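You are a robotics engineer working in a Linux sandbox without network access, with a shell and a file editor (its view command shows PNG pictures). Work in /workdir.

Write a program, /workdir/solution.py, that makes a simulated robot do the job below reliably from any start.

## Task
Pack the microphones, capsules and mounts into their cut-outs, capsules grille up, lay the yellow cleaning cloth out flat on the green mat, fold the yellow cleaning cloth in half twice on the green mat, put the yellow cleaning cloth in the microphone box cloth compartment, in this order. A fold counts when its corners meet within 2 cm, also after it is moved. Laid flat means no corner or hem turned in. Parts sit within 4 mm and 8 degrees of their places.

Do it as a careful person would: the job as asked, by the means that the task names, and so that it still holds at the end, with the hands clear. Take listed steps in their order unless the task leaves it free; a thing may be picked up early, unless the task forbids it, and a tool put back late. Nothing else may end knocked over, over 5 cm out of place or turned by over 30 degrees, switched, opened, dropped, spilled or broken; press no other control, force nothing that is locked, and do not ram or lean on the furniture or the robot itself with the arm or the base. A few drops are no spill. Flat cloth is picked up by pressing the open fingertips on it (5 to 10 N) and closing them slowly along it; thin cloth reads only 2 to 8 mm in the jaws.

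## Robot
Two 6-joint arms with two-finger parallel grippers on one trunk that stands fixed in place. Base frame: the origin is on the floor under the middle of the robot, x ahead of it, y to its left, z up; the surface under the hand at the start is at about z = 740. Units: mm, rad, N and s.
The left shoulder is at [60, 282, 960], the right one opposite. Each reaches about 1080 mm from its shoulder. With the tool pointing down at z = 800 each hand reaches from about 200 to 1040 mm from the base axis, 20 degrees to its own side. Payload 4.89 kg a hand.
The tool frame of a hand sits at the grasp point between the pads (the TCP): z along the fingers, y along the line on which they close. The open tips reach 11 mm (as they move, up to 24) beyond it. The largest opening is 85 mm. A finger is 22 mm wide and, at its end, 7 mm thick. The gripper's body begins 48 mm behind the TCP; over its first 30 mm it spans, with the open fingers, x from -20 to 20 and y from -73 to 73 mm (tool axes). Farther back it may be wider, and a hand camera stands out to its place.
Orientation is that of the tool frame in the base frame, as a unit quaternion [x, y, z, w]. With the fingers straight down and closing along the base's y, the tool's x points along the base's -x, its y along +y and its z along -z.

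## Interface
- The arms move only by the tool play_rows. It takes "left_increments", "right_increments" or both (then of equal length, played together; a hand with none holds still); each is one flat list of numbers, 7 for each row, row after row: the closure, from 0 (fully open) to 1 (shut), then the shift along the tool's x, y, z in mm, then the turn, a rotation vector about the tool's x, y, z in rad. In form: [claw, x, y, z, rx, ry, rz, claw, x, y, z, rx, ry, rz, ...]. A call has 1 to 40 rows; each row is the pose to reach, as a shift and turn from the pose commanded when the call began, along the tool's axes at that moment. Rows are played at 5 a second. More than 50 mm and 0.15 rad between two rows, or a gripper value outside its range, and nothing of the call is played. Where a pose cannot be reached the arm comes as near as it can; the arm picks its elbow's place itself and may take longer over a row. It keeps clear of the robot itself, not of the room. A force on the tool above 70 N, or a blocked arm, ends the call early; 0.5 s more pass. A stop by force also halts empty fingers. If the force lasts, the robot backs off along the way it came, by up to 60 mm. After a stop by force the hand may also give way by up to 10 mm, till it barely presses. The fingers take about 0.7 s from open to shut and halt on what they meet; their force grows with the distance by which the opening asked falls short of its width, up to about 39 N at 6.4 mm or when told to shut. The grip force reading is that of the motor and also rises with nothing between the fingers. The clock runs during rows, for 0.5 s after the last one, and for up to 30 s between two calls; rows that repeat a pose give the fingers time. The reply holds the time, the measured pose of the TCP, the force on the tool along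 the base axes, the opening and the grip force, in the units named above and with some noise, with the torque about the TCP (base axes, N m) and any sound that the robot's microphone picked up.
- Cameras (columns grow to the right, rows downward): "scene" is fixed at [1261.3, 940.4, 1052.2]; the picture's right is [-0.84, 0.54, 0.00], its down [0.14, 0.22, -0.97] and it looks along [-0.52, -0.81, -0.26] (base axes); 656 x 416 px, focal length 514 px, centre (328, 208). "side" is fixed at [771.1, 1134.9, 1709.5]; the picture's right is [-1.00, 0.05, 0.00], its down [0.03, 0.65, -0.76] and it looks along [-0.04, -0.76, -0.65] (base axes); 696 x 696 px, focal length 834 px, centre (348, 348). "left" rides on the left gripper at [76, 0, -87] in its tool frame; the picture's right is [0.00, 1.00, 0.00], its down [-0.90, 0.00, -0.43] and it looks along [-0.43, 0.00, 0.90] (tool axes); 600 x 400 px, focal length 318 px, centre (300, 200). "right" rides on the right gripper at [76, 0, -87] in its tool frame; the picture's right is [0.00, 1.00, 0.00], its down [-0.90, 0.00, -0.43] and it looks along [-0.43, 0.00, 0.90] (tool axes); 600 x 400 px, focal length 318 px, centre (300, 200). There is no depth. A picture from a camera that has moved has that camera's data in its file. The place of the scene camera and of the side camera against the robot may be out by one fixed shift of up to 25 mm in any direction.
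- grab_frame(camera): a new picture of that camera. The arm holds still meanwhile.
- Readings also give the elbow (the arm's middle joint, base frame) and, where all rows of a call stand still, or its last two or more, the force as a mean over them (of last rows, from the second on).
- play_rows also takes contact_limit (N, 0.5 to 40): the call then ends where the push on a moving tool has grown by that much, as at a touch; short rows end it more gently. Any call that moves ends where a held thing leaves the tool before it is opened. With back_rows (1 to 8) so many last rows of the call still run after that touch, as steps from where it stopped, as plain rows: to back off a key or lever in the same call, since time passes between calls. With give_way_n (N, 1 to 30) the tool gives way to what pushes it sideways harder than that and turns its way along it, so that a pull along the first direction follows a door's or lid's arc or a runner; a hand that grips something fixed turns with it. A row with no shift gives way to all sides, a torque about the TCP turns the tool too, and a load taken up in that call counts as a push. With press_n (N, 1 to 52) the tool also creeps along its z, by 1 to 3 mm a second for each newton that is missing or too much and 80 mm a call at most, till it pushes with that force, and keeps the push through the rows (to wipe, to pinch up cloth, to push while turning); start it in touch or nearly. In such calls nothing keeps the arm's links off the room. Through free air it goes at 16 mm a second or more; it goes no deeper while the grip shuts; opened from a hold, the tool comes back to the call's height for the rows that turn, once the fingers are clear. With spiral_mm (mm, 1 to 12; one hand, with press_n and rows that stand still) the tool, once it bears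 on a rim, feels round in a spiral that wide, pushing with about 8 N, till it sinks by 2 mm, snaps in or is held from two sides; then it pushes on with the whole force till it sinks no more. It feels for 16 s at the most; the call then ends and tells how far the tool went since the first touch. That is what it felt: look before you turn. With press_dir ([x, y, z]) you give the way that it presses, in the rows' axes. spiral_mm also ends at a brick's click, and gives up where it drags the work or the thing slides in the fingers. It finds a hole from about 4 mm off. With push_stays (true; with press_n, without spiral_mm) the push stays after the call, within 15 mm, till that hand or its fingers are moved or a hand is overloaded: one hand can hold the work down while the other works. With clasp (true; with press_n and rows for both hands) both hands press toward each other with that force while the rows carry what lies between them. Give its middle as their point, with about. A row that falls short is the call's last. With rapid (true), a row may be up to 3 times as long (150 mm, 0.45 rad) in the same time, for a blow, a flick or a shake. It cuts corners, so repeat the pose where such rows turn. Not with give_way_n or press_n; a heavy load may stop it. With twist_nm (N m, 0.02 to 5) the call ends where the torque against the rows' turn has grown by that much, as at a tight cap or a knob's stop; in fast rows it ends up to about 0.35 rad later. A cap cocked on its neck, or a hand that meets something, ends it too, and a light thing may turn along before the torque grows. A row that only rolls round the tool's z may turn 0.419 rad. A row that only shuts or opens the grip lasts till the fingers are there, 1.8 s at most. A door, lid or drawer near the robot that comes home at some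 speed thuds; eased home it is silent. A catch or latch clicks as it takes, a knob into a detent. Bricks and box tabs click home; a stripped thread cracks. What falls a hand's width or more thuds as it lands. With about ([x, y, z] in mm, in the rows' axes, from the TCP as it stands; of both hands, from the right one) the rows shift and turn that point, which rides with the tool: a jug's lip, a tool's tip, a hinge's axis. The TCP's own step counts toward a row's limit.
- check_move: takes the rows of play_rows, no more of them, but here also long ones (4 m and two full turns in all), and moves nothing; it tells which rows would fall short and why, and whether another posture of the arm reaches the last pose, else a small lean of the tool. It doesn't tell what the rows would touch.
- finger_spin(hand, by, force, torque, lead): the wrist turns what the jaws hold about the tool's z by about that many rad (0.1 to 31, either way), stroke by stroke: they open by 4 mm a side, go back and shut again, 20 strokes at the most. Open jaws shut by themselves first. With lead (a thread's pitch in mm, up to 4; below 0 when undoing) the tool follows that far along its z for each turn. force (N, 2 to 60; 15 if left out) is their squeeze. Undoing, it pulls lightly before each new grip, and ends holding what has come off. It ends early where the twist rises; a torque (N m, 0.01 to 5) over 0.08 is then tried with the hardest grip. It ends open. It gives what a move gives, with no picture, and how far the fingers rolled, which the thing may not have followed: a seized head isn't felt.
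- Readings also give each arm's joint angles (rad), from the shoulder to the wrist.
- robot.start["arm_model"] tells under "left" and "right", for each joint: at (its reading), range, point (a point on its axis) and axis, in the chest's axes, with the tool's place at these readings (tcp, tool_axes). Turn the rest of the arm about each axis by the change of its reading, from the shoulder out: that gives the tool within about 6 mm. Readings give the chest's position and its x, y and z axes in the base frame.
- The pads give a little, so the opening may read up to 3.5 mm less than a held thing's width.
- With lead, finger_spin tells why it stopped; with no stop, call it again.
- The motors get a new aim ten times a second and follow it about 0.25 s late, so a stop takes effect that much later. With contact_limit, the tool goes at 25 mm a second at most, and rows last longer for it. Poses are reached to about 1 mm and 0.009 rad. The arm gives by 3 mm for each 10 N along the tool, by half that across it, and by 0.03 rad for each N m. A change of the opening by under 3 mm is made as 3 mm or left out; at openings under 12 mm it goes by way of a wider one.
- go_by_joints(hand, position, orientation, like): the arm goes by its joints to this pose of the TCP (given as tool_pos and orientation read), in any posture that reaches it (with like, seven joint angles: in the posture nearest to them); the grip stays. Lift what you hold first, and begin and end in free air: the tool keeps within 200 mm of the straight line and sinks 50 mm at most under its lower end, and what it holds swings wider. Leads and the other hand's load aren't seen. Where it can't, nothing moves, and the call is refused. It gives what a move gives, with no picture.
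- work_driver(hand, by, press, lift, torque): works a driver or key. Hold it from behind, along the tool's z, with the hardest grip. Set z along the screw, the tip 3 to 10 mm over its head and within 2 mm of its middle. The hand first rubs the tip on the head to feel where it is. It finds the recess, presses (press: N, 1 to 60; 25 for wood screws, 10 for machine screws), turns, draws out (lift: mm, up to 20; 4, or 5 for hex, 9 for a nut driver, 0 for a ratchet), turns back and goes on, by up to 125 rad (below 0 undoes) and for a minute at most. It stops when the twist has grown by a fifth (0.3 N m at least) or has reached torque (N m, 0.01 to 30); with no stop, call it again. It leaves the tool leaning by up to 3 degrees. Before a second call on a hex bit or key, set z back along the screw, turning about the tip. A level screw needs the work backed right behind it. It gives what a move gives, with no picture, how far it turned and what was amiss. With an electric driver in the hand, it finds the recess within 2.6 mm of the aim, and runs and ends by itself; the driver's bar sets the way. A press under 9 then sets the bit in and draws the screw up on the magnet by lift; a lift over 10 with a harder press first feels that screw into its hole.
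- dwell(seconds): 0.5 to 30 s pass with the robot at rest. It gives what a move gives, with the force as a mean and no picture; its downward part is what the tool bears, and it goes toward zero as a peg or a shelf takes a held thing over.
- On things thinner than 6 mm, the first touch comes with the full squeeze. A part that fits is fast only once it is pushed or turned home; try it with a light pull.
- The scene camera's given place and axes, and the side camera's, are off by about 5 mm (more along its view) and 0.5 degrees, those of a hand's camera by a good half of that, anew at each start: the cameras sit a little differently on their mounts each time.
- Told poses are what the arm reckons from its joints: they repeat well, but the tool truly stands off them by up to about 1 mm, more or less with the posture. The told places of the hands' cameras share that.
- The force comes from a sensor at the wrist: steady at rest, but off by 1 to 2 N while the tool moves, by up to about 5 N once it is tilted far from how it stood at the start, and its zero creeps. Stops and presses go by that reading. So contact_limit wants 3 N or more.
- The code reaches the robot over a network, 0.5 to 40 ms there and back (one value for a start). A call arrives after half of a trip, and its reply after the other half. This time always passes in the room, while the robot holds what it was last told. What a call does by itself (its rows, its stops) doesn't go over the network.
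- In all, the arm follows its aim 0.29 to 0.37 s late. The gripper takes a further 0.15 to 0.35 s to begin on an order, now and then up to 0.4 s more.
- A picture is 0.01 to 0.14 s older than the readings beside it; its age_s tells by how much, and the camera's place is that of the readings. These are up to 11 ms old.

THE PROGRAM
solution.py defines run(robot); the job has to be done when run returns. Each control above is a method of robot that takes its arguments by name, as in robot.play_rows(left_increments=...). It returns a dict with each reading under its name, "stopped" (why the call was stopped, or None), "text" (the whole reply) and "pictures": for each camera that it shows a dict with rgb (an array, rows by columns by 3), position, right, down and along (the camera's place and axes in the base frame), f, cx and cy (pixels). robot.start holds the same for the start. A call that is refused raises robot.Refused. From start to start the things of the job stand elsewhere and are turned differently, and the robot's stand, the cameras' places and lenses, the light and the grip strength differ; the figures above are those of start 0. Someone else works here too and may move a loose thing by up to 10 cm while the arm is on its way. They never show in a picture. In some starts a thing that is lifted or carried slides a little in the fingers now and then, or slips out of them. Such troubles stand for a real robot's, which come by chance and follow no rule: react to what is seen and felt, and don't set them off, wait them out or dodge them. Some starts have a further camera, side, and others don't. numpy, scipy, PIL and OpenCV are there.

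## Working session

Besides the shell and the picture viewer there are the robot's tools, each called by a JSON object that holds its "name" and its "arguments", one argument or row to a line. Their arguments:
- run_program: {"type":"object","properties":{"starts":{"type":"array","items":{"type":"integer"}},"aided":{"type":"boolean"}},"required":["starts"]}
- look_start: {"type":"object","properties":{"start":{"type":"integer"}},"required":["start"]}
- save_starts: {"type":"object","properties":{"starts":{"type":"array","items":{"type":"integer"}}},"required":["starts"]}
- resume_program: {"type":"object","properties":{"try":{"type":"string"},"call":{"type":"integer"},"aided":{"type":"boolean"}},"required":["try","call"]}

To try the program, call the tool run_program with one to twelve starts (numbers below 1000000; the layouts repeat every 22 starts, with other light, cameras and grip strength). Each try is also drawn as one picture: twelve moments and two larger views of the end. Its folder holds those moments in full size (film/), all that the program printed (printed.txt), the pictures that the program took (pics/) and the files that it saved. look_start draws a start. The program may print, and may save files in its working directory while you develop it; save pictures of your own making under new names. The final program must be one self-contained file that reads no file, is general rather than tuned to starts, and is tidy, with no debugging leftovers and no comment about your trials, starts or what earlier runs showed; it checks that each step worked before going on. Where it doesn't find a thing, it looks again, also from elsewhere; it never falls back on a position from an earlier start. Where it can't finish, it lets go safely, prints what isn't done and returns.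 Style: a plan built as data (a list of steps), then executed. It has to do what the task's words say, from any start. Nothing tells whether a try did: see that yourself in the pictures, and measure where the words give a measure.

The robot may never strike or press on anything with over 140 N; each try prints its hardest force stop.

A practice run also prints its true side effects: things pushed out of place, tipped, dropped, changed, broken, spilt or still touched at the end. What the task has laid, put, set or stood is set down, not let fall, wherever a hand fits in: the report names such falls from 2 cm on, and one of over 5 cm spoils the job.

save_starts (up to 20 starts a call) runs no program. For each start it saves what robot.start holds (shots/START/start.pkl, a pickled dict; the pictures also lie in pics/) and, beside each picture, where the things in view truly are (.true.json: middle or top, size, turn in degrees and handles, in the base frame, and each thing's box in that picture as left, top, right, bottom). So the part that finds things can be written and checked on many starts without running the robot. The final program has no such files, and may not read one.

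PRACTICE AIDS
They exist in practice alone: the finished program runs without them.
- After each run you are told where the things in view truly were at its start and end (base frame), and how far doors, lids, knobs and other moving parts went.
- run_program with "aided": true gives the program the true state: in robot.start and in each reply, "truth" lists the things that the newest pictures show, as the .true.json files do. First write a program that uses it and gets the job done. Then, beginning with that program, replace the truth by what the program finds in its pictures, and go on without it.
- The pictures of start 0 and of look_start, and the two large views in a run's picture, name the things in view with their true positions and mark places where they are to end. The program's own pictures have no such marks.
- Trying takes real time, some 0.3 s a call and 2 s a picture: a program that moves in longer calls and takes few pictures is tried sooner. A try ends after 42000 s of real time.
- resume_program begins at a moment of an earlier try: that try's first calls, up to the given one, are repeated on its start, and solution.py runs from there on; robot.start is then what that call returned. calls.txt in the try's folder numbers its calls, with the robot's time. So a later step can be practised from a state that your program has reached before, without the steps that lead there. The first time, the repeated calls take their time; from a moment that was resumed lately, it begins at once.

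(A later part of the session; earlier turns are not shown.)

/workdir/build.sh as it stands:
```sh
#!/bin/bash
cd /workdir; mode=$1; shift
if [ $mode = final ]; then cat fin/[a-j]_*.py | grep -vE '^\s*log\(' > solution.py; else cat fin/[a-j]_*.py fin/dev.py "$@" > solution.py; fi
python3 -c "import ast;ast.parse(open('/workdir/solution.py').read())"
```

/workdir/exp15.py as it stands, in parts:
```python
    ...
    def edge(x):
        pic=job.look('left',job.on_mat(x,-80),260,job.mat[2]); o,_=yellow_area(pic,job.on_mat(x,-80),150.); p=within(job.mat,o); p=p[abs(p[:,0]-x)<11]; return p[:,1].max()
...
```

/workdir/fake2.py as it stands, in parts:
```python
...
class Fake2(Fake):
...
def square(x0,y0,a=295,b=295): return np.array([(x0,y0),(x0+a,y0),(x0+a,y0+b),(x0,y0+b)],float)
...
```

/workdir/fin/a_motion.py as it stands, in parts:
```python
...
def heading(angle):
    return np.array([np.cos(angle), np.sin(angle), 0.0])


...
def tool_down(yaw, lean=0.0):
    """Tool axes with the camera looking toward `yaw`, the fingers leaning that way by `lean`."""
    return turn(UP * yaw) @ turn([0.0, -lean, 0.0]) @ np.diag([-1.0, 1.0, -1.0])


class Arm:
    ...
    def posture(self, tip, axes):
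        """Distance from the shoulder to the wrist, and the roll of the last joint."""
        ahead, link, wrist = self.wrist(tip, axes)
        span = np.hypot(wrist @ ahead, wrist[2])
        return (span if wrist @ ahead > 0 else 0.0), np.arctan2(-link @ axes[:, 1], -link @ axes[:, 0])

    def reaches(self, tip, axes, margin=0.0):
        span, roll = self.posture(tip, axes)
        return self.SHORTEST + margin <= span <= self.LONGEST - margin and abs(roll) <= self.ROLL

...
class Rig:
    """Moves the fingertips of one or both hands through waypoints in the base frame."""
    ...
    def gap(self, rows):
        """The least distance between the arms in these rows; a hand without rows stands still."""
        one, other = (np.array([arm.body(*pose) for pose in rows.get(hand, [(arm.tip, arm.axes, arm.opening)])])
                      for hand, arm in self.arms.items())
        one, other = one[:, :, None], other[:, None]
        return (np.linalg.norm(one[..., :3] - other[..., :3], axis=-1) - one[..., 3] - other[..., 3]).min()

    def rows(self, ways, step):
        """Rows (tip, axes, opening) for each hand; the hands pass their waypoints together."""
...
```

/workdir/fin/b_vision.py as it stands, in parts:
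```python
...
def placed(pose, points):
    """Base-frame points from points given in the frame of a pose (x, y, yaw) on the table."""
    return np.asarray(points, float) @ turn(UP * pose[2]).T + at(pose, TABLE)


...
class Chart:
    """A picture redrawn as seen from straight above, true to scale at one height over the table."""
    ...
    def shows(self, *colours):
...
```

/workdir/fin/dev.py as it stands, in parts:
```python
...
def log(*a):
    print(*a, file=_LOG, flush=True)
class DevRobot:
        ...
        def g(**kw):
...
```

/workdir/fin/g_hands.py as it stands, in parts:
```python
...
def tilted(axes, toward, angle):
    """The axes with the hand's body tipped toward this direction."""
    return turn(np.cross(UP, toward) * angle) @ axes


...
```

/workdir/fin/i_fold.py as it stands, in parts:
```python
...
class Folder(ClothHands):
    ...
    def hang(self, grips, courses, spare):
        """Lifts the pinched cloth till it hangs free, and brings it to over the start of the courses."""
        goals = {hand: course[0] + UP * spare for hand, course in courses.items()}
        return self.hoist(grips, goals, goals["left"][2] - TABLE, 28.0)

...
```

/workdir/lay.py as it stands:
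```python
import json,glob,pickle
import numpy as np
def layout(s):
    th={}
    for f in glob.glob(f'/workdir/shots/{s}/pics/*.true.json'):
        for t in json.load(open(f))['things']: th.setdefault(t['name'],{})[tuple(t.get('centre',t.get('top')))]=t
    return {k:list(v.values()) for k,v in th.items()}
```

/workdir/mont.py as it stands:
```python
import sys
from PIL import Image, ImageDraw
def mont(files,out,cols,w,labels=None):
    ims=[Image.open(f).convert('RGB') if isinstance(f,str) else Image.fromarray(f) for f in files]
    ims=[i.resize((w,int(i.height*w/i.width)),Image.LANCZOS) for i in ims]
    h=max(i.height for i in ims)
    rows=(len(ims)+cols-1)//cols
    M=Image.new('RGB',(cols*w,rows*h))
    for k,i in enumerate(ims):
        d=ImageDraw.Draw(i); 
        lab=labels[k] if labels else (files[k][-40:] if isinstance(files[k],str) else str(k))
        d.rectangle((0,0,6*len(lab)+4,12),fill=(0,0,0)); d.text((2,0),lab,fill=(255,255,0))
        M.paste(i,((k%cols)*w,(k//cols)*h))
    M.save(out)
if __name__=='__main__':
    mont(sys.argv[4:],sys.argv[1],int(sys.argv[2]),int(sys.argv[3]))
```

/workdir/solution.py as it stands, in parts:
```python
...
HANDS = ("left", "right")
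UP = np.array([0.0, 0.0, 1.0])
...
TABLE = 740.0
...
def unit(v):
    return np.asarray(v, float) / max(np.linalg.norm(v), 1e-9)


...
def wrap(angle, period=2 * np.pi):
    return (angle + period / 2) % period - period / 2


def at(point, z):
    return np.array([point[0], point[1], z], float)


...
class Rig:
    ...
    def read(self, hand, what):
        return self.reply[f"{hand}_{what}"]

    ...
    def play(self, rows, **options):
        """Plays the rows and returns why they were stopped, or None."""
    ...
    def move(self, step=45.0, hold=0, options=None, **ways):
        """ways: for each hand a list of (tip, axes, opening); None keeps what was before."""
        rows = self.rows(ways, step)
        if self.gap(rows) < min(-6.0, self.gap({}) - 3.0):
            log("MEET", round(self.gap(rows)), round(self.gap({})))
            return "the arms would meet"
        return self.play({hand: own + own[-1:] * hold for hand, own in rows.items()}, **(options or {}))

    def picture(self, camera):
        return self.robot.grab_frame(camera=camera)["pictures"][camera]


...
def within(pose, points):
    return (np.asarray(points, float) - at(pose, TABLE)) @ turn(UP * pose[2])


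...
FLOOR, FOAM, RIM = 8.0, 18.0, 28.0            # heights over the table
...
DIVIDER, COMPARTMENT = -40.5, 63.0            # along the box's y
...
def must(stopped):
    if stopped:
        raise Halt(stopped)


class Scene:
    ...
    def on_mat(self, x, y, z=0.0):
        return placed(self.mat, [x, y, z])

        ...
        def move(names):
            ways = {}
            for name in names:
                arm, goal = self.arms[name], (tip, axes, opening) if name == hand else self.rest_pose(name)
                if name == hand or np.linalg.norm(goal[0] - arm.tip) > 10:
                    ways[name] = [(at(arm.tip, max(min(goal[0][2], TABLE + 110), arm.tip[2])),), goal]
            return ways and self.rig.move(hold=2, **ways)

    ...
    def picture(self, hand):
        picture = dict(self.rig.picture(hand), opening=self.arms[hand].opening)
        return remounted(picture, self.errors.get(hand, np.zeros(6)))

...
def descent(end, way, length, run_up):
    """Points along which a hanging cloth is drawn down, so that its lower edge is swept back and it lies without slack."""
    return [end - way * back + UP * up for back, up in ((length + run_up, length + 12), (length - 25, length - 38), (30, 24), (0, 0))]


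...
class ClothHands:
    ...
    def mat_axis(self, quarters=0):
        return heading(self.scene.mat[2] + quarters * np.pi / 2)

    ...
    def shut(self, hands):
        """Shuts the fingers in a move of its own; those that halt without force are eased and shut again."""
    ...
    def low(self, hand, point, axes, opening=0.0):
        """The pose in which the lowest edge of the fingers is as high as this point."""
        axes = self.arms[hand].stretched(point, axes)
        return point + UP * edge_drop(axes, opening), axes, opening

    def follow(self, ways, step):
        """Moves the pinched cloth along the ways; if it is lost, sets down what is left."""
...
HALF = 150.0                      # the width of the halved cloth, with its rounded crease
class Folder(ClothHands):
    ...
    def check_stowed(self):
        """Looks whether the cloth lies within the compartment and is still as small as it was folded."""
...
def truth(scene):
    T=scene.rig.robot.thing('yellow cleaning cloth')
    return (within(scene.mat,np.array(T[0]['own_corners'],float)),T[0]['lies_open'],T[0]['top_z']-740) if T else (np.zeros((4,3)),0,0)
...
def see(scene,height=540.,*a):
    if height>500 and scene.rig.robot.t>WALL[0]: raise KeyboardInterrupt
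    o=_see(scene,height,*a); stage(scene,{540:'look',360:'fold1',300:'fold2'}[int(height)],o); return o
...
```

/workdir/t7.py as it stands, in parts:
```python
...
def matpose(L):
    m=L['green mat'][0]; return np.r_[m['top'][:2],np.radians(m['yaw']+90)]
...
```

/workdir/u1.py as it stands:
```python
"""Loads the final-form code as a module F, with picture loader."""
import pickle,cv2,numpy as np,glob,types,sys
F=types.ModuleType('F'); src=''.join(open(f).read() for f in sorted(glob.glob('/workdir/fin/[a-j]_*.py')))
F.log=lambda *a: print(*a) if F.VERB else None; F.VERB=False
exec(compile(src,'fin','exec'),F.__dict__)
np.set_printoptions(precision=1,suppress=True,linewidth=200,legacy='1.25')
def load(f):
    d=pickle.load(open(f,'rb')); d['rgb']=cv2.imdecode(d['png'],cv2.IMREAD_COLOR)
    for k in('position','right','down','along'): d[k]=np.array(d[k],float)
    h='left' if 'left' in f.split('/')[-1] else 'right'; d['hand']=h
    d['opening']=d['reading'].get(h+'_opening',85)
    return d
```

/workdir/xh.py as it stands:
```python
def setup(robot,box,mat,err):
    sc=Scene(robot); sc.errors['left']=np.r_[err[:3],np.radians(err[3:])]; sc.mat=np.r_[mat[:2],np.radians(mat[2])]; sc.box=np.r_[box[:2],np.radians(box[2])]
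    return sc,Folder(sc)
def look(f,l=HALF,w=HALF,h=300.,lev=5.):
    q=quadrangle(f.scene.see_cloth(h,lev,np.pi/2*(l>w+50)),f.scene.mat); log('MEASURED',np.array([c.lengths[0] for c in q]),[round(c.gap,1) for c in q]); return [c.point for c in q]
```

View /workdir/v/a.jpg

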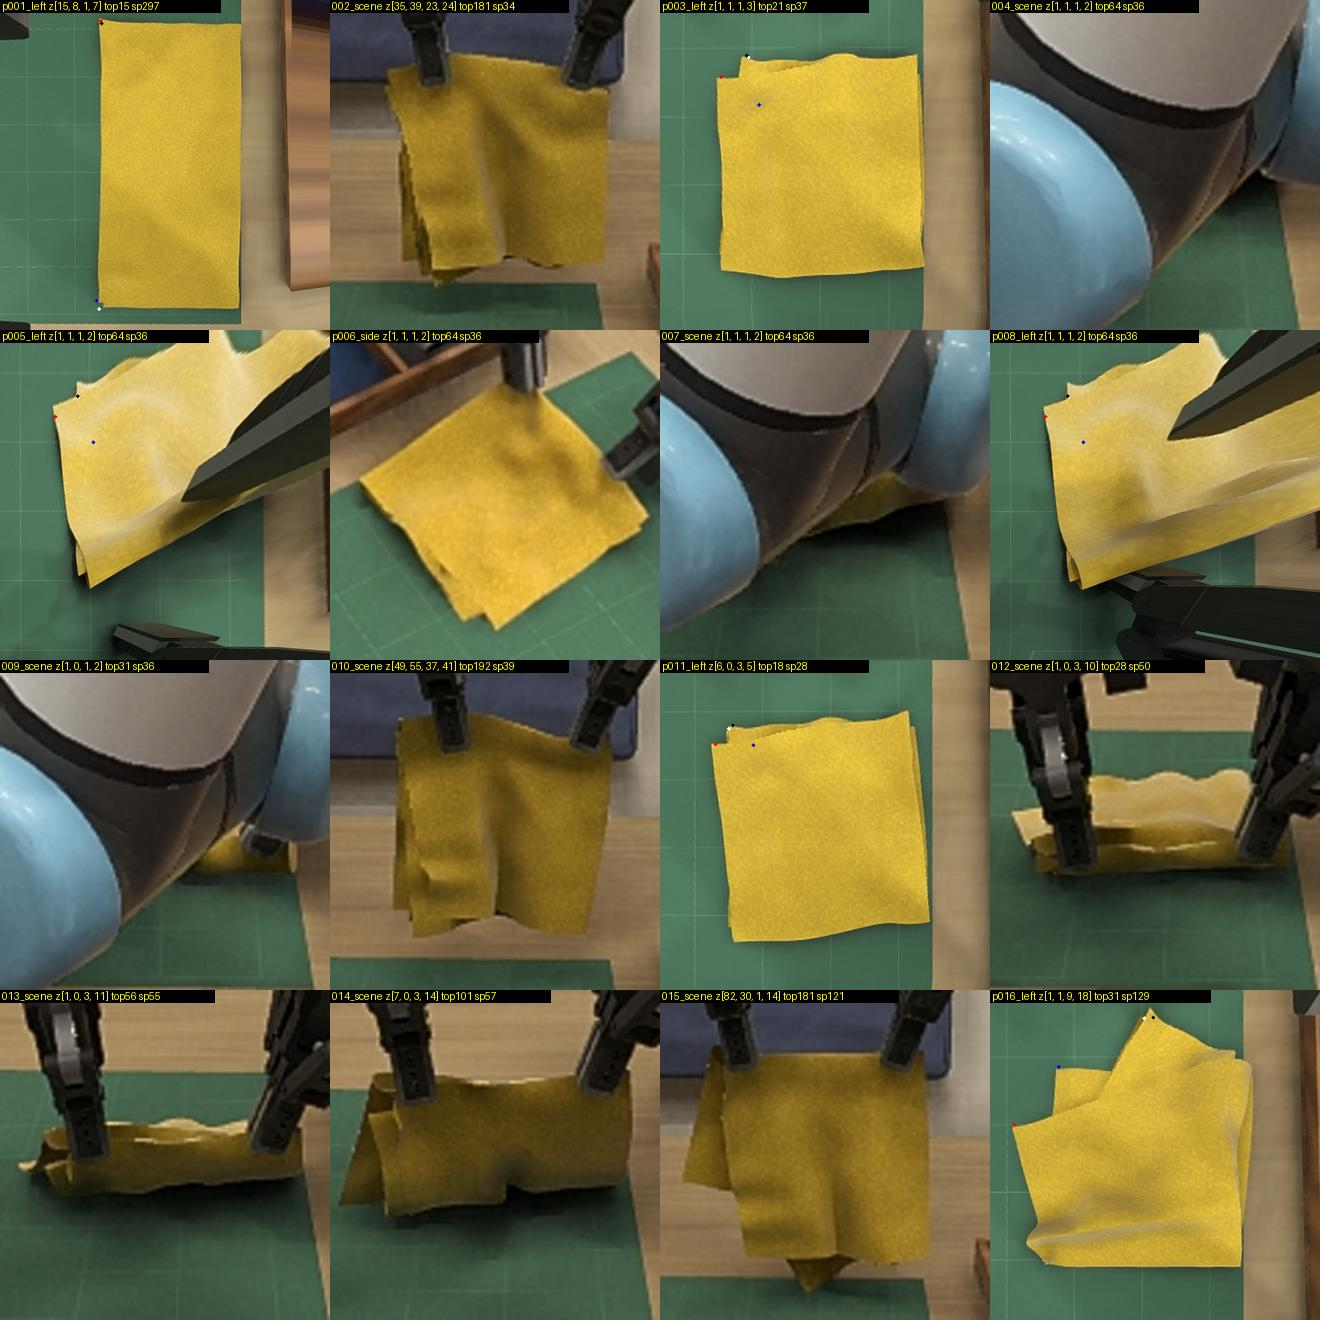

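```bash
cd /workdir
cat > u8.py <<'E'
from u1 import *
from lay import layout
from t7 import matpose
from mont import mont
ims=[];labs=[]
for r in sorted(glob.glob('runs/034_*')):
    s=int(r.split('start')[1]); m=matpose(layout(s%22))
    cal=[l for l in open(r+'/log.txt') if l.startswith('calib left')]
    for f in sorted(glob.glob(r+'/p*left.pkl'))[::-1]:
        p=load(f)
        if p['position'][2]<1200: continue
        ch=F.Chart(p,np.r_[F.placed(m,[-200,-100,0])[:2],m[2]],150,0,.75)
        if ch.seen[:,150:200].mean()<.9: continue
        w=ch.shows('wood'); g=ch.shows('green')
        e=[np.flatnonzero(w[i]) for i in range(100,380,40)]; ge=[np.flatnonzero(g[i]) for i in range(150,380,40)]
        print(s,s%22,[round(k[0]*.75-350,1) for k in e if len(k)],[round(k[0]*.75-350,1) for k in ge if len(k)])
        ims.append(np.ascontiguousarray(ch.rgb.astype(np.uint8).transpose(1,0,2)[::-1,::-1])); labs.append(str(s)); break
mont(ims,'v/a.jpg',4,280,labs)
E
python3 u8.py
```

```text
2002 0 [-218.0, -233.8, -218.0, -233.8, -218.0, -230.8, -233.8] [-186.5, -186.5, -186.5, -187.2]
2003 1 [-219.5, -233.8, -220.2, -233.8, -220.2, -233.8, -233.8] [-188.0, -188.0, -188.0, -188.0, -188.0, -188.0]
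2004 2 [-296.0, -309.5, -215.0, -334.2, -215.0, -215.0, -350.0] [-182.0, -182.0, -182.0, -182.0, -182.0, -181.2]
2007 5 [-213.5, -233.8, -212.8, -233.8, -212.8, -229.2, -233.8] [-182.0, -182.0, -182.0, -182.0, -182.0, -182.0]
2008 6 [-329.0, -341.0, -340.2, -242.8, -311.8, -285.5, -242.0] [-181.2, -182.0, -182.0, -182.0]
2009 7 [-221.0, -235.2, -220.2, -236.0, -220.2, -236.0, -236.0] [-188.0, -187.2]
2012 10 [-350.0, -344.0, -247.2, -316.2, -290.0, -245.8, -350.0] [-190.2, -190.2, -190.2, -190.2, -191.0, -190.2]
2014 12 [-215.8, -234.5, -215.0, -234.5, -215.0, -227.8, -235.2] [-183.5, -183.5, -183.5]
2016 14 [-329.0, -341.0, -337.2, -240.5, -313.2, -284.0, -240.5] [-181.2, -181.2, -181.2, -182.0, -181.2, -181.2]
2021 19 [-215.0, -233.8, -215.0, -233.8, -215.0, -228.5, -233.8] [-182.8, -182.8, -182.8, -182.8, -182.8, -182.8]
2022 20 [-269.8, -350.0, -350.0, -350.0, -269.8, -341.8, -312.5] [-178.2, -178.2, -178.2, -178.2, -178.2, -178.2]
```

View /workdir/shots/1/pics/000_side.png

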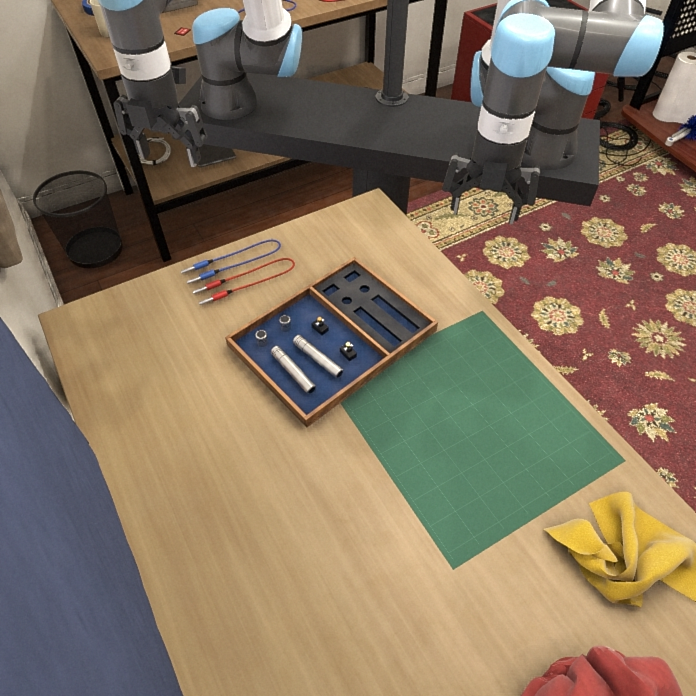

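```bash
cd /workdir && cat > u9.py <<'E'
from u1 import *
from lay import layout
from t7 import matpose
import itertools
class R: pass
def rig(s):
    r=R(); r.start=pickle.load(open(f'shots/{s}/start.pkl','rb')); return F.Rig(r)
for s in (1,0,10,20,15):
    m=matpose(layout(s)); G=rig(s); X=F.heading(m[2]); Y=F.heading(m[2]+np.pi/2); res=[]
    for cl,cr,pl,pr,t1 in itertools.product((1,-1),(1,-1),np.arange(-.3,.5,.1),np.arange(0,.8,.1),(.7,.5,.35,.2,0)):
        t0=.85; rows={}
        ok=True
        for h,c,p,y in(('left',cl,pl,-62),('right',cr,pr,-185)):
            base=F.tool_down(m[2]+c*np.pi/2,c*p)   # p>0: fingers point to +y
            P=[(-217,-20,-t0),(-217,5,-t0),(-170,70,-.5*t0),(-95,135,0),(-10,100,t1*.6),(40,12,t1)]
            rows[h]=[(F.placed(m,[x,y,z]),F.tilted(base,X,t),o) for (x,z,t),o in zip(P,(60,0,0,0,0,16))]
            rolls=[G.arms[h].posture(*r[:2])[1] for r in rows[h]]
            ok&=all(G.arms[h].reaches(*r[:2],3) for r in rows[h]) and abs(np.diff(rolls)).max()<2
        if ok and G.gap(rows)>4: res.append((-t1,round(abs(pl)+pr*.5,2),cl,cr,round(pl,1),round(pr,1),round(G.gap(rows))))
    print(s,len(res),sorted(res)[:4]); print('   ',[sorted(r for r in res if r[0]==-t)[:1] for t in(.5,.35,.2)])
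E
python3 u9.py
```

```text
1 122 [(-0.7, 0.6, -1, 1, 0.3, 0.6, 16), (-0.7, 0.6, 1, 1, 0.3, 0.6, 8), (-0.7, 0.65, -1, 1, 0.3, 0.7, 32), (-0.7, 0.65, 1, 1, 0.3, 0.7, 16)]
    [[(-0.5, 0.25, 1, 1, 0.0, 0.5, 15)], [(-0.35, 0.25, 1, 1, 0.0, 0.5, 15)], [(-0.2, 0.25, 1, 1, 0.0, 0.5, 15)]]
0 148 [(-0.7, 0.7, -1, 1, 0.4, 0.6, 13), (-0.7, 0.7, 1, 1, 0.4, 0.6, 8), (-0.7, 0.75, -1, 1, 0.4, 0.7, 27), (-0.7, 0.75, 1, 1, 0.4, 0.7, 13)]
    [[(-0.5, 0.3, -1, 1, 0.1, 0.4, 14)], [(-0.35, 0.15, -1, 1, 0.0, 0.3, 7)], [(-0.2, 0.15, -1, 1, 0.0, 0.3, 7)]]
10 119 [(-0.5, 0.55, -1, 1, 0.3, 0.5, 6), (-0.5, 0.6, -1, 1, 0.3, 0.6, 26), (-0.5, 0.6, 1, 1, 0.3, 0.6, 8), (-0.5, 0.65, -1, 1, 0.3, 0.7, 42)]
    [[(-0.5, 0.55, -1, 1, 0.3, 0.5, 6)], [(-0.35, 0.15, -1, 1, 0.0, 0.3, 5)], [(-0.2, 0.15, -1, 1, 0.0, 0.3, 5)]]
20 162 [(-0.5, 0.65, -1, 1, 0.4, 0.5, 10), (-0.5, 0.7, -1, 1, 0.4, 0.6, 25), (-0.5, 0.7, 1, 1, 0.4, 0.6, 8), (-0.5, 0.75, -1, 1, 0.4, 0.7, 37)]
    [[(-0.5, 0.65, -1, 1, 0.4, 0.5, 10)], [(-0.35, 0.15, -1, 1, 0.0, 0.3, 22)], [(-0.2, 0.15, -1, 1, 0.0, 0.3, 22)]]
15 150 [(-0.7, 0.1, -1, 1, 0.0, 0.2, 12), (-0.7, 0.15, -1, 1, 0.0, 0.3, 24), (-0.7, 0.2, -1, -1, 0.0, 0.4, 10), (-0.7, 0.2, -1, 1, 0.0, 0.4, 36)]
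    [[(-0.5, 0.1, -1, 1, 0.0, 0.2, 12)], [(-0.35, 0.1, -1, 1, 0.0, 0.2, 12)], [(-0.2, 0.1, -1, 1, 0.0, 0.2, 12)]]
```

```bash
cd /workdir && cat > x4.py <<'E'
EDGE=-217.
def peek(f,name,cam='scene'):
    f.rig.picture(cam); c,o,z=truth(f.scene); log('PEEK',name,f.rig.robot.n,c.round().tolist(),'sp',np.linalg.norm(c[:,None]-c,axis=2).max().round(),[within(f.scene.mat,a.tip).round().tolist() for a in f.arms.values()],[f.rig.read(h,'opening') for h in HANDS])
def attitude(angle,side,lean,tilt):
    return tilted(tool_down(angle+side*np.pi/2,side*lean),heading(angle),tilt)
def plan2(f,courses):
    """courses: hand -> [(point, angle, tilt, opening)]"""
    opts=[]
    for h,c in courses.items():
        arm=f.arms[h]; own=[]
        for side,lean in itertools.product((1,-1),np.arange(-.6,.71,.1)):
            poses=[(p,attitude(a,side,lean,t),o) for p,a,t,o in c]; rolls=np.array([arm.posture(*p[:2])[1] for p in poses])
            if all(arm.reaches(*p[:2],3) for p in poses) and abs(np.diff(rolls)).max()<2: own.append((lean**2+.01*abs(rolls).max(),poses,side,round(lean,1)))
        opts.append(own)
    for ch in sorted(itertools.product(*opts),key=lambda ch:ch[0][0]+ch[1][0]):
        poses={h:o[1] for h,o in zip(courses,ch)}
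        if f.rig.gap(poses)>4: log('PLAN',[o[2:] for o in ch]); return poses
def to_edge(f,c,over,l,layers,h):
    sc,rig=f.scene,f.rig
    for _ in range(2):
        q=within(sc.mat,c); 
        spots={'left':c[3]+unit(c[2]-c[3])*62+unit(c[0]-c[3])*20,'right':c[0]+unit(c[1]-c[0])*62+unit(c[3]-c[0])*20}
        shift={'left':EDGE-over-q[3,0],'right':EDGE-over-q[0,0]}
        if max(map(abs,shift.values()))<4: break
        P=plan2(f,{k:[(at(s,TABLE+z)+f.mat_axis()*shift[k]*u,sc.mat[2],0.,40.) for z,u in((70,0),(10,0),(10,1))] for k,s in spots.items()})
        rig.move(**{k:[(at(f.arms[k].tip,max(f.arms[k].tip[2],TABLE+90)),),p[0]]+[f.low(k,at(p[1][0],TABLE+layers*2+z),p[1][1],40.) for z in(12,3)] for k,p in P.items()})
        rig.play({k:[(f.arms[k].tip+f.mat_axis()*shift[k]*u,f.arms[k].axes,40.) for u in [0]*4+list(np.linspace(0,1,9))+[1,1]] for k in P},press_n=5)
        rig.move(step=15,**{k:[(f.arms[k].tip+UP*10,),(f.arms[k].tip+UP*70,)] for k in P})
        c=look(f,l,150,h,2.5); log('QUAD',within(sc.mat,c)[:,:2].round().tolist())
    return c
T0=.85
def edge_course(f,y):
    return [(f.scene.on_mat(EDGE+x,y,z),f.scene.mat[2],-T0,o) for x,z,o in((-25,70,60.),(-25,-8,60.),(16,-8,60.),(-3,4,0.))]
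def edge_grip(f,P):
    """P: poses, the first four from edge_course"""
    ways={}
    for h,p in P.items():
        ax=p[3][1]; y=ax[:,1]*np.sign(ax[2,1]); toe=p[3][0]-f.mat_axis()*11*abs(ax[:,0]@f.mat_axis())
        pose=lambda dx,dz,o:(toe+f.mat_axis()*dx+UP*dz+y*o/2+ax[:,2]*(56.7-np.sqrt(57**2-(o/2-6)**2)),ax,o)
        ways[h]=[(at(f.arms[h].tip,max(f.arms[h].tip[2],TABLE+110)),),pose(-40,60,60.),pose(-40,-32,60.)],[pose(0,-32,60.)],[pose(0,0,40.)]+[pose(0,0,o) for o in(30,20,13,8)]
    must(f.rig.move(**{h:w[0] for h,w in ways.items()})); must(f.rig.move(step=12,hold=1,**{h:w[1] for h,w in ways.items()}))
    peek(f,'below','left')
    must(f.rig.move(step=8,**{h:w[2] for h,w in ways.items()})); f.shut(HANDS); peek(f,'gripped','side')
def flip(f,c):
    sc=f.scene; q=within(sc.mat,c); X=f.mat_axis()
    for t1 in(.5,.35,.2):
        courses={}
        for h,n,fa,s in(('left',3,2,-12),('right',0,1,12)):
            g=299-(q[fa,0]-EDGE)-3-4*(h=='right'); xh=q[fa,0]-143; y0,y1=q[n,1]+s,q[fa,1]+s
            courses[h]=edge_course(f,y0)+[(sc.on_mat(x,y0+(y1-y0)*u,z),sc.mat[2],t,0.) for x,z,t,u in((EDGE+25,45,-.6,.1),(xh-60,100,-.3,.3),(xh,122,0,.5),(xh+60,103,t1*.5,.7),(xh+103,55,t1,.9),(q[fa,0]-g,16,t1,1))]
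            log('DEPTH',h,g)
        P=plan2(f,courses)
        if P: break
    edge_grip(f,P)
    assert f.follow({h:p[4:7] for h,p in P.items()},22.); peek(f,'apex','side')
    assert f.follow({h:p[7:-1]+[f.low(h,at(p[-1][0],TABLE+5.5),p[-1][1])] for h,p in P.items()},22.); peek(f,'laid','side'); f.rig.picture('left')
    ways={}
    for h,a in f.arms.items():
        y=a.axes[:,1]*np.sign(a.axes[2,1]); p=a.tip+y*7+UP*1
        ways[h]=[(p,None,14.),(p-a.axes[:,2]*14+X*8,),(p-a.axes[:,2]*28+X*12,),(p-a.axes[:,2]*28+X*12+UP*60,attitude(sc.mat[2],1,.3*(h=='right'),0))]
    f.rig.move(step=10,**ways)
def iron(f,c):
    sc=f.scene; X=f.mat_axis(); spots={'left':c[2]+unit(c[1]-c[2])*8,'right':c[1]+unit(c[2]-c[1])*12}
    P=plan2(f,{k:[(at(s,TABLE+z)+X*x,sc.mat[2],0.,0.) for x,z in((-40,70),(-40,10),(12,10))] for k,s in spots.items()})
    f.rig.move(**{k:[(at(f.arms[k].tip,max(f.arms[k].tip[2],TABLE+90)),),p[0]] for k,p in P.items()})
    f.rig.move(step=12,**{k:[f.low(k,at(p[i][0],TABLE+z),p[1][1]) for i,z in((1,20),(1,8),(2,8),(2,40))] for k,p in P.items()})
def stow(f,c):
    sc=f.scene; q=within(sc.mat,c); length=q[1:3,0].mean()-EDGE; ys={'left':q[3,1]-12,'right':q[0,1]+12}; half=(ys['left']-ys['right'])/2
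    ways=sorted((wrap(sc.box[2]+k*np.pi/2-sc.mat[2]-np.pi) for k in range(4)),key=lambda t:abs(t-.9)); P=None
    for tw,t1 in itertools.product(ways[:2],(.65,.45,.25)):
        way=heading(sc.mat[2]+np.pi+tw); end=placed(sc.box,[0,COMPARTMENT,FLOOR+14])+way*(length-HALF/2-4)
        D=descent(end,way,length,85); D[0]=D[0]+UP*25; top=sc.on_mat(EDGE+100,np.mean(list(ys.values())),length+25); courses={}
        for h,s in(('left',1),('right',-1)):
            off=lambda t:heading(sc.mat[2]+np.pi/2+t)*s*half
            courses[h]=edge_course(f,ys[h])+[(sc.on_mat(EDGE+20,ys[h],50),sc.mat[2],-.6,0.)]+[(top+(D[0]-top)*u+off(tw*u),sc.mat[2]+tw*u,0.,0.) for u in np.linspace(0,1,5)]+[(p+off(tw),sc.mat[2]+tw,-t1*u,0.) for p,u in zip(D[1:],(.5,1,.8))]
        P=plan2(f,courses)
        if P: log('STOW',np.degrees(tw),t1); break
    edge_grip(f,P)
    assert f.follow({h:p[4:10] for h,p in P.items()},25.); peek(f,'hang')
    assert f.follow({h:p[10:] for h,p in P.items()},25.); peek(f,'laid','side')
    f.rig.move(step=8,**{h:[(None,None,14.),(a.tip-26*a.axes[:,2],),(a.tip-26*a.axes[:,2]+UP*60,)] for h,a in f.arms.items()})
    f.check_stowed()
def main(robot):
    sc,f=setup(robot,(607,68,-134),(846.3,348.7,-45),[-3.3,.2,2.5,-.25,.2,.26]); sc.cloth=sc.on_mat(-30,-120)
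    c=to_edge(f,look(f,300,150,360.,2.5),19,300,2,360.); flip(f,c); sc.cloth=sc.on_mat(-20,-120); c=look(f); iron(f,c); c=look(f)
    c=to_edge(f,c,28,150,4,300.); stow(f,c)
E
cat > fake7.py <<'E'
"""Dry run of a resume experiment on layout 1."""
from fake2 import *
f=Fake2(1); f.box=np.array([607,68,np.radians(-134)]); os.makedirs('/tmp/g',exist_ok=True); os.chdir('/tmp/g'); os.environ['W']='2.9'
G={}; exec(compile(open('/workdir/solution.py').read(),'/workdir/solution.py','exec'),G); S=G['Scene']; see=S.see_cloth; k=[0]
def see2(j,*a):
    f.poly=[square(-168,-202,300,150),square(-237,-202,300,150),square(-90,-198,150,150),square(-90,-198,150,150),square(-246,-198,150,150)][min(k[0],4)]; k[0]+=1; return see(j,*a)
S.see_cloth=see2; G['Folder'].check_stowed=lambda j:None; S.track_box=lambda j,p:True
pr=f.play_rows; f.play_rows=lambda **kw: dict(pr(**kw),stopped=None,left_grip_force=20,right_grip_force=20)
G['run'](f); print(f.t); os.system('grep -vE "^  #|^STAGE" log.txt | sed "s/\\[\\[21.0.*sp//" | cut -c1-200')
E
./build.sh dev xh.py x4.py && python3 fake7.py
```

```text
MEASURED [296.8 149.4 297.8 150. ] [1.0, 1.3, 1.0, 1.0]
PLAN [(-1, -0.1), (1, 0.2)]
MEASURED [297.1 148.6 297.7 149.1] [0.8, 1.0, 0.9, 1.4]
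QUAD [[-235.0, -198.0], [62.0, -200.0], [63.0, -51.0], [-235.0, -49.0]]
DEPTH left 16.403753782659635
DEPTH right 13.046671163908456
PLAN [(1, -0.0), (1, 0.5)]
PEEK below 3  236.0 [[-196.0, -61.0, -9.0], [-201.0, -184.0, -8.0]] [60.0, 60.0]
PEEK gripped 4  236.0 [[-218.0, -61.0, 7.0], [-221.0, -187.0, 7.0]] [2.9, 2.9]
PEEK apex 5  236.0 [[-80.0, -62.0, 122.0], [-81.0, -187.0, 122.0]] [2.9, 2.9]
PEEK laid 6  236.0 [[46.0, -63.0, 9.0], [49.0, -188.0, 13.0]] [2.9, 2.9]
MEASURED [147.8 147.2 147.8 147.2] [0.9, 1.1, 1.1, 1.4]
PLAN [(-1, -0.1), (1, 0.1)]
MEASURED [146.2 147.3 147.4 147.2] [0.7, 0.9, 1.1, 0.9]
PLAN [(-1, -0.1), (1, 0.2)]
MEASURED [149.4 150.3 148.7 148.2] [0.9, 1.2, 1.3, 0.5]
QUAD [[-247.0, -199.0], [-97.0, -201.0], [-97.0, -50.0], [-246.0, -51.0]]
PLAN [(1, 0.1), (1, 0.5)]
STOW 0.9999999999999887 0.65
PEEK below 13  236.0 [[-197.0, -63.0, -9.0], [-201.0, -185.0, -8.0]] [60.0, 60.0]
PEEK gripped 14  236.0 [[-218.0, -63.0, 7.0], [-221.0, -187.0, 7.0]] [2.9, 2.9]
PEEK hang 15  236.0 [[255.0, -302.0, 179.0], [257.0, -426.0, 179.0]] [2.9, 2.9]
PEEK laid 16  236.0 [[50.0, -305.0, 22.0], [52.0, -429.0, 22.0]] [2.9, 2.9]
95.49999999999999
```

{"name": "resume_program", "arguments": {
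  "try": "018_start1",
  "call": 174,
  "aided": true
}}

```text
start 1: the program ran to its end; ended at 512 s after 72 calls; force stops 0; side effects: none; picture: runs/038_start1/film.png
truly, at the start (base frame, mm): microphone box middle [725.0, 58.0, 754.0], turned -124.0 degrees; pencil microphone middle [788.0, 46.0, 758.0], turned -30.0 degrees; microphone capsule middle [730.0, -39.0, 762.0], turned 56.0 degrees; swivel mount middle [762.0, 100.0, 764.0], turned -38.0 degrees; pencil microphone middle [830.0, 9.0, 758.0], turned -37.0 degrees; microphone capsule middle [778.0, -71.0, 762.0], turned 56.0 degrees; swivel mount middle [715.0, 29.0, 764.0], turned -31.0 degrees; yellow cleaning cloth middle [1033.0, 603.0, 757.0], its own corners [[1017.0, 489.0, 741.0], [1040.0, 585.0, 740.0], [1072.0, 719.0, 743.0], [953.0, 560.0, 742.0]], 29% lying open; green mat top [845.0, 350.0, 740.0], turned -135.0 degrees; microphone box cloth compartment top [777.0, 23.0, 748.0], turned -124.0 degrees; red jack plug middle [661.0, -234.0, 747.0], turned -135.0 degrees; blue jack plug middle [637.0, -258.0, 747.0], turned -135.0 degrees; red jack plug middle [687.0, -209.0, 747.0], turned -135.0 degrees; blue jack plug middle [612.0, -284.0, 747.0], turned -135.0 degrees; red jack lead middle [592.0, -140.0, 743.0]; blue jack lead middle [543.0, -189.0, 743.0]
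truly, at the end (base frame, mm): microphone box middle [607.0, 68.0, 754.0], turned -134.0 degrees; pencil microphone middle [546.0, 190.0, 758.0], turned -44.0 degrees; microphone capsule middle [483.0, 124.0, 762.0], turned 44.0 degrees; swivel mount middle [492.0, 52.0, 764.0], turned -135.0 degrees; pencil microphone middle [583.0, 155.0, 759.0], turned -44.0 degrees; microphone capsule middle [518.0, 89.0, 762.0], turned 43.0 degrees; swivel mount middle [448.0, 94.0, 764.0], turned -135.0 degrees; yellow cleaning cloth middle [693.0, 165.0, 763.0], its own corners [[759.0, 148.0, 741.0], [755.0, 131.0, 741.0], [784.0, 139.0, 741.0], [747.0, 145.0, 740.0]], 22% lying open; green mat top [845.0, 350.0, 740.0], turned -135.0 degrees; microphone box cloth compartment top [653.0, 24.0, 748.0], turned -134.0 degrees; red jack lead middle [592.0, -140.0, 743.0]; red jack plug middle [687.0, -209.0, 747.0], turned -135.0 degrees; blue jack lead middle [543.0, -189.0, 743.0]; red jack plug middle [661.0, -234.0, 747.0], turned -135.0 degrees; blue jack plug middle [612.0, -284.0, 747.0], turned -135.0 degrees; blue jack plug middle [637.0, -258.0, 747.0], turned -135.0 degrees
EXC Halt('the cloth does not lie folded in its compartment')
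```

```bash
cd /workdir; grep -v "^  #" runs/038_start1/log.txt | cut -c1-300; python3 u7.py 038 4
```

```text
STAGE {'name': 'fold1', 'pic': 1, 't': 346.3, 'true': [[128.0, -57.0, 15.0], [-160.0, -52.0, 8.0], [-169.0, -55.0, 1.0], [126.0, -57.0, 7.0]], 'open': 0.52, 'top': 15.0, 'spread': 297.0, 'spread3': 297.0, 'area': 0.523, 'quad': [[-170.0, -198.0], [128.0, -201.0], [132.0, -54.0], [-168.0, -48.0]], 'g
MEASURED [298.4 147.3 300.8 149.8] [2.3, 1.2, -3.0, 5.4]
PLAN [(-1, -0.1), (1, 0.2)]
STAGE {'name': 'fold1', 'pic': 2, 't': 365.0, 'true': [[63.0, -55.0, 15.0], [-229.0, -53.0, 7.0], [-233.0, -56.0, -6.0], [61.0, -56.0, 8.0]], 'open': 0.53, 'top': 15.0, 'spread': 296.0, 'spread3': 297.0, 'area': 0.513, 'quad': [[-232.0, -198.0], [65.0, -200.0], [66.0, -52.0], [-229.0, -49.0]], 'gaps
MEASURED [296.3 147.9 294.5 149.1] [6.2, 1.5, -1.4, 2.3]
QUAD [[-232.0, -198.0], [65.0, -200.0], [66.0, -52.0], [-229.0, -49.0]]
PLAN [(-1, -0.1), (1, 0.2)]
STAGE {'name': 'fold1', 'pic': 3, 't': 383.7, 'true': [[58.0, -52.0, 15.0], [-234.0, -53.0, 7.0], [-238.0, -55.0, -7.0], [56.0, -54.0, 7.0]], 'open': 0.49, 'top': 15.0, 'spread': 296.0, 'spread3': 296.0, 'area': 0.513, 'quad': [[-232.0, -198.0], [60.0, -197.0], [62.0, -49.0], [-234.0, -49.0]], 'gaps
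MEASURED [292.3 148.3 296.5 148.6] [1.2, 1.6, -2.4, -1.1]
QUAD [[-232.0, -198.0], [60.0, -197.0], [62.0, -49.0], [-234.0, -49.0]]
DEPTH left 16.9631760878691
DEPTH right 14.595379426699196
PLAN [(1, -0.0), (1, 0.5)]
PEEK below 4 [[58.0, -52.0, 15.0], [-234.0, -53.0, 7.0], [-238.0, -55.0, -7.0], [56.0, -54.0, 7.0]] sp 296.0 [[-196.0, -61.0, -9.0], [-201.0, -183.0, -8.0]] [61.1, 60.2]
PEEK gripped 5 [[55.0, -53.0, 14.0], [-232.0, -54.0, 19.0], [-234.0, -57.0, 21.0], [55.0, -55.0, 8.0]] sp 290.0 [[-218.0, -61.0, 7.0], [-221.0, -186.0, 7.0]] [1.9, 1.9]
PEEK apex 6 [[57.0, -53.0, 12.0], [-80.0, -53.0, 140.0], [-81.0, -58.0, 145.0], [55.0, -55.0, 6.0]] sp 194.0 [[-81.0, -61.0, 122.0], [-83.0, -186.0, 122.0]] [1.9, 1.9]
PEEK laid 7 [[60.0, -54.0, 2.0], [54.0, -54.0, 25.0], [55.0, -59.0, 30.0], [58.0, -53.0, 0.0]] sp 31.0 [[45.0, -61.0, 9.0], [46.0, -185.0, 13.0]] [1.9, 1.9]
STAGE {'name': 'fold2', 'pic': 9, 't': 412.9, 'true': [[60.0, -53.0, 1.0], [67.0, -52.0, 1.0], [68.0, -53.0, 5.0], [58.0, -53.0, 1.0]], 'open': 0.26, 'top': 16.0, 'spread': 10.0, 'spread3': 11.0, 'area': 0.261, 'quad': [[-78.0, -200.0], [70.0, -198.0], [71.0, -51.0], [-80.0, -50.0]], 'gaps': [0.0, 1
MEASURED [148.5 147.3 150.5 150. ] [0.0, 1.4, 2.2, 1.6]
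PLAN [(-1, -0.1), (1, 0.1)]
STAGE {'name': 'fold2', 'pic': 10, 't': 425.9, 'true': [[65.0, -51.0, 1.0], [71.0, -49.0, 1.0], [73.0, -49.0, 4.0], [63.0, -52.0, 1.0]], 'open': 0.26, 'top': 16.0, 'spread': 11.0, 'spread3': 11.0, 'area': 0.261, 'quad': [[-45.0, -220.0], [101.0, -192.0], [75.0, -47.0], [-73.0, -72.0]], 'gaps': [-0.5
MEASURED [149.2 147.5 149.7 149.6] [-0.5, 2.5, 2.7, 1.6]
PLAN [(-1, -0.2), (1, 0.2)]
STAGE {'name': 'fold2', 'pic': 14, 't': 450.9, 'true': [[-106.0, -63.0, 1.0], [-100.0, -62.0, 1.0], [-99.0, -63.0, 5.0], [-107.0, -62.0, 1.0]], 'open': 0.25, 'top': 8.0, 'spread': 9.0, 'spread3': 9.0, 'area': 0.252, 'quad': [[-241.0, -211.0], [-97.0, -207.0], [-92.0, -55.0], [-238.0, -65.0]], 'gaps'
MEASURED [143.9 151.8 146.3 145.6] [2.9, 2.7, 7.2, -2.1]
QUAD [[-241.0, -211.0], [-97.0, -207.0], [-92.0, -55.0], [-238.0, -65.0]]
PLAN [(-1, -0.1), (1, 0.2)]
STAGE {'name': 'fold2', 'pic': 15, 't': 467.2, 'true': [[-114.0, -61.0, 1.0], [-109.0, -60.0, 1.0], [-107.0, -60.0, 5.0], [-115.0, -59.0, 1.0]], 'open': 0.24, 'top': 7.0, 'spread': 8.0, 'spread3': 9.0, 'area': 0.236, 'quad': [[-239.0, -210.0], [-102.0, -204.0], [-102.0, -56.0], [-242.0, -65.0]], 'ga
MEASURED [136.4 149.  139.5 145.1] [3.0, 1.1, 4.5, 3.0]
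QUAD [[-239.0, -210.0], [-102.0, -204.0], [-102.0, -56.0], [-242.0, -65.0]]
PLAN [(1, 0.1), (1, 0.5)]
STOW 0.9999999999999887 0.65
PEEK below 16 [[-114.0, -61.0, 1.0], [-109.0, -60.0, 1.0], [-107.0, -60.0, 5.0], [-115.0, -59.0, 1.0]] sp 9.0 [[-197.0, -76.0, -9.0], [-201.0, -196.0, -8.0]] [61.1, 60.2]
PEEK gripped 17 [[-119.0, -63.0, 1.0], [-114.0, -62.0, 1.0], [-113.0, -62.0, 5.0], [-120.0, -62.0, 1.0]] sp 8.0 [[-218.0, -77.0, 7.0], [-221.0, -198.0, 7.0]] [7.0, 4.5]
PEEK hang 18 [[260.0, -287.0, 72.0], [261.0, -284.0, 69.0], [266.0, -284.0, 69.0], [258.0, -289.0, 71.0]] sp 10.0 [[255.0, -303.0, 174.0], [257.0, -424.0, 174.0]] [6.7, 3.5]
PEEK laid 19 [[152.0, -290.0, 9.0], [158.0, -288.0, 9.0], [159.0, -288.0, 12.0], [152.0, -289.0, 9.0]] sp 8.0 [[56.0, -307.0, 22.0], [58.0, -428.0, 22.0]] [6.4, 3.5]
track [ 1.3 -0.7] 0.24 0.64
STOWED [137.  151.4] 86.5
track [-0.3 -0.4] -0.07 0.56
STOWED [140.9 151.9] 88.9
track [0.8 0.2] 0.1 0.72
STOWED [136.8 151.8] 85.9
STAGE {'name': 'stowed', 'pic': 22, 't': 512.0, 'true': [[80.0, -204.0, 1.0], [89.0, -218.0, 1.0], [104.0, -192.0, 1.0], [74.0, -214.0, 0.0]], 'open': 0.22, 'top': 49.0, 'spread': 37.0, 'spread3': 37.0}
Traceback (most recent call last):
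  File "solution.py", line 1769, in run
    try: main(DevRobot(robot))
         ~~~~^^^^^^^^^^^^^^^^^
  File "solution.py", line 1862, in main
    c=to_edge(f,c,28,150,4,300.); stow(f,c)
                                  ~~~~^^^^^
  File "solution.py", line 1858, in stow
    f.check_stowed()
    ~~~~~~~~~~~~~~^^
  File "solution.py", line 1763, in cs
    try: _cs(f)
         ~~~^^^
  File "solution.py", line 1655, in check_stowed
    raise Halt("the cloth does not lie folded in its compartment")
<run_path>.Halt: the cloth does not lie folded in its compartment
```

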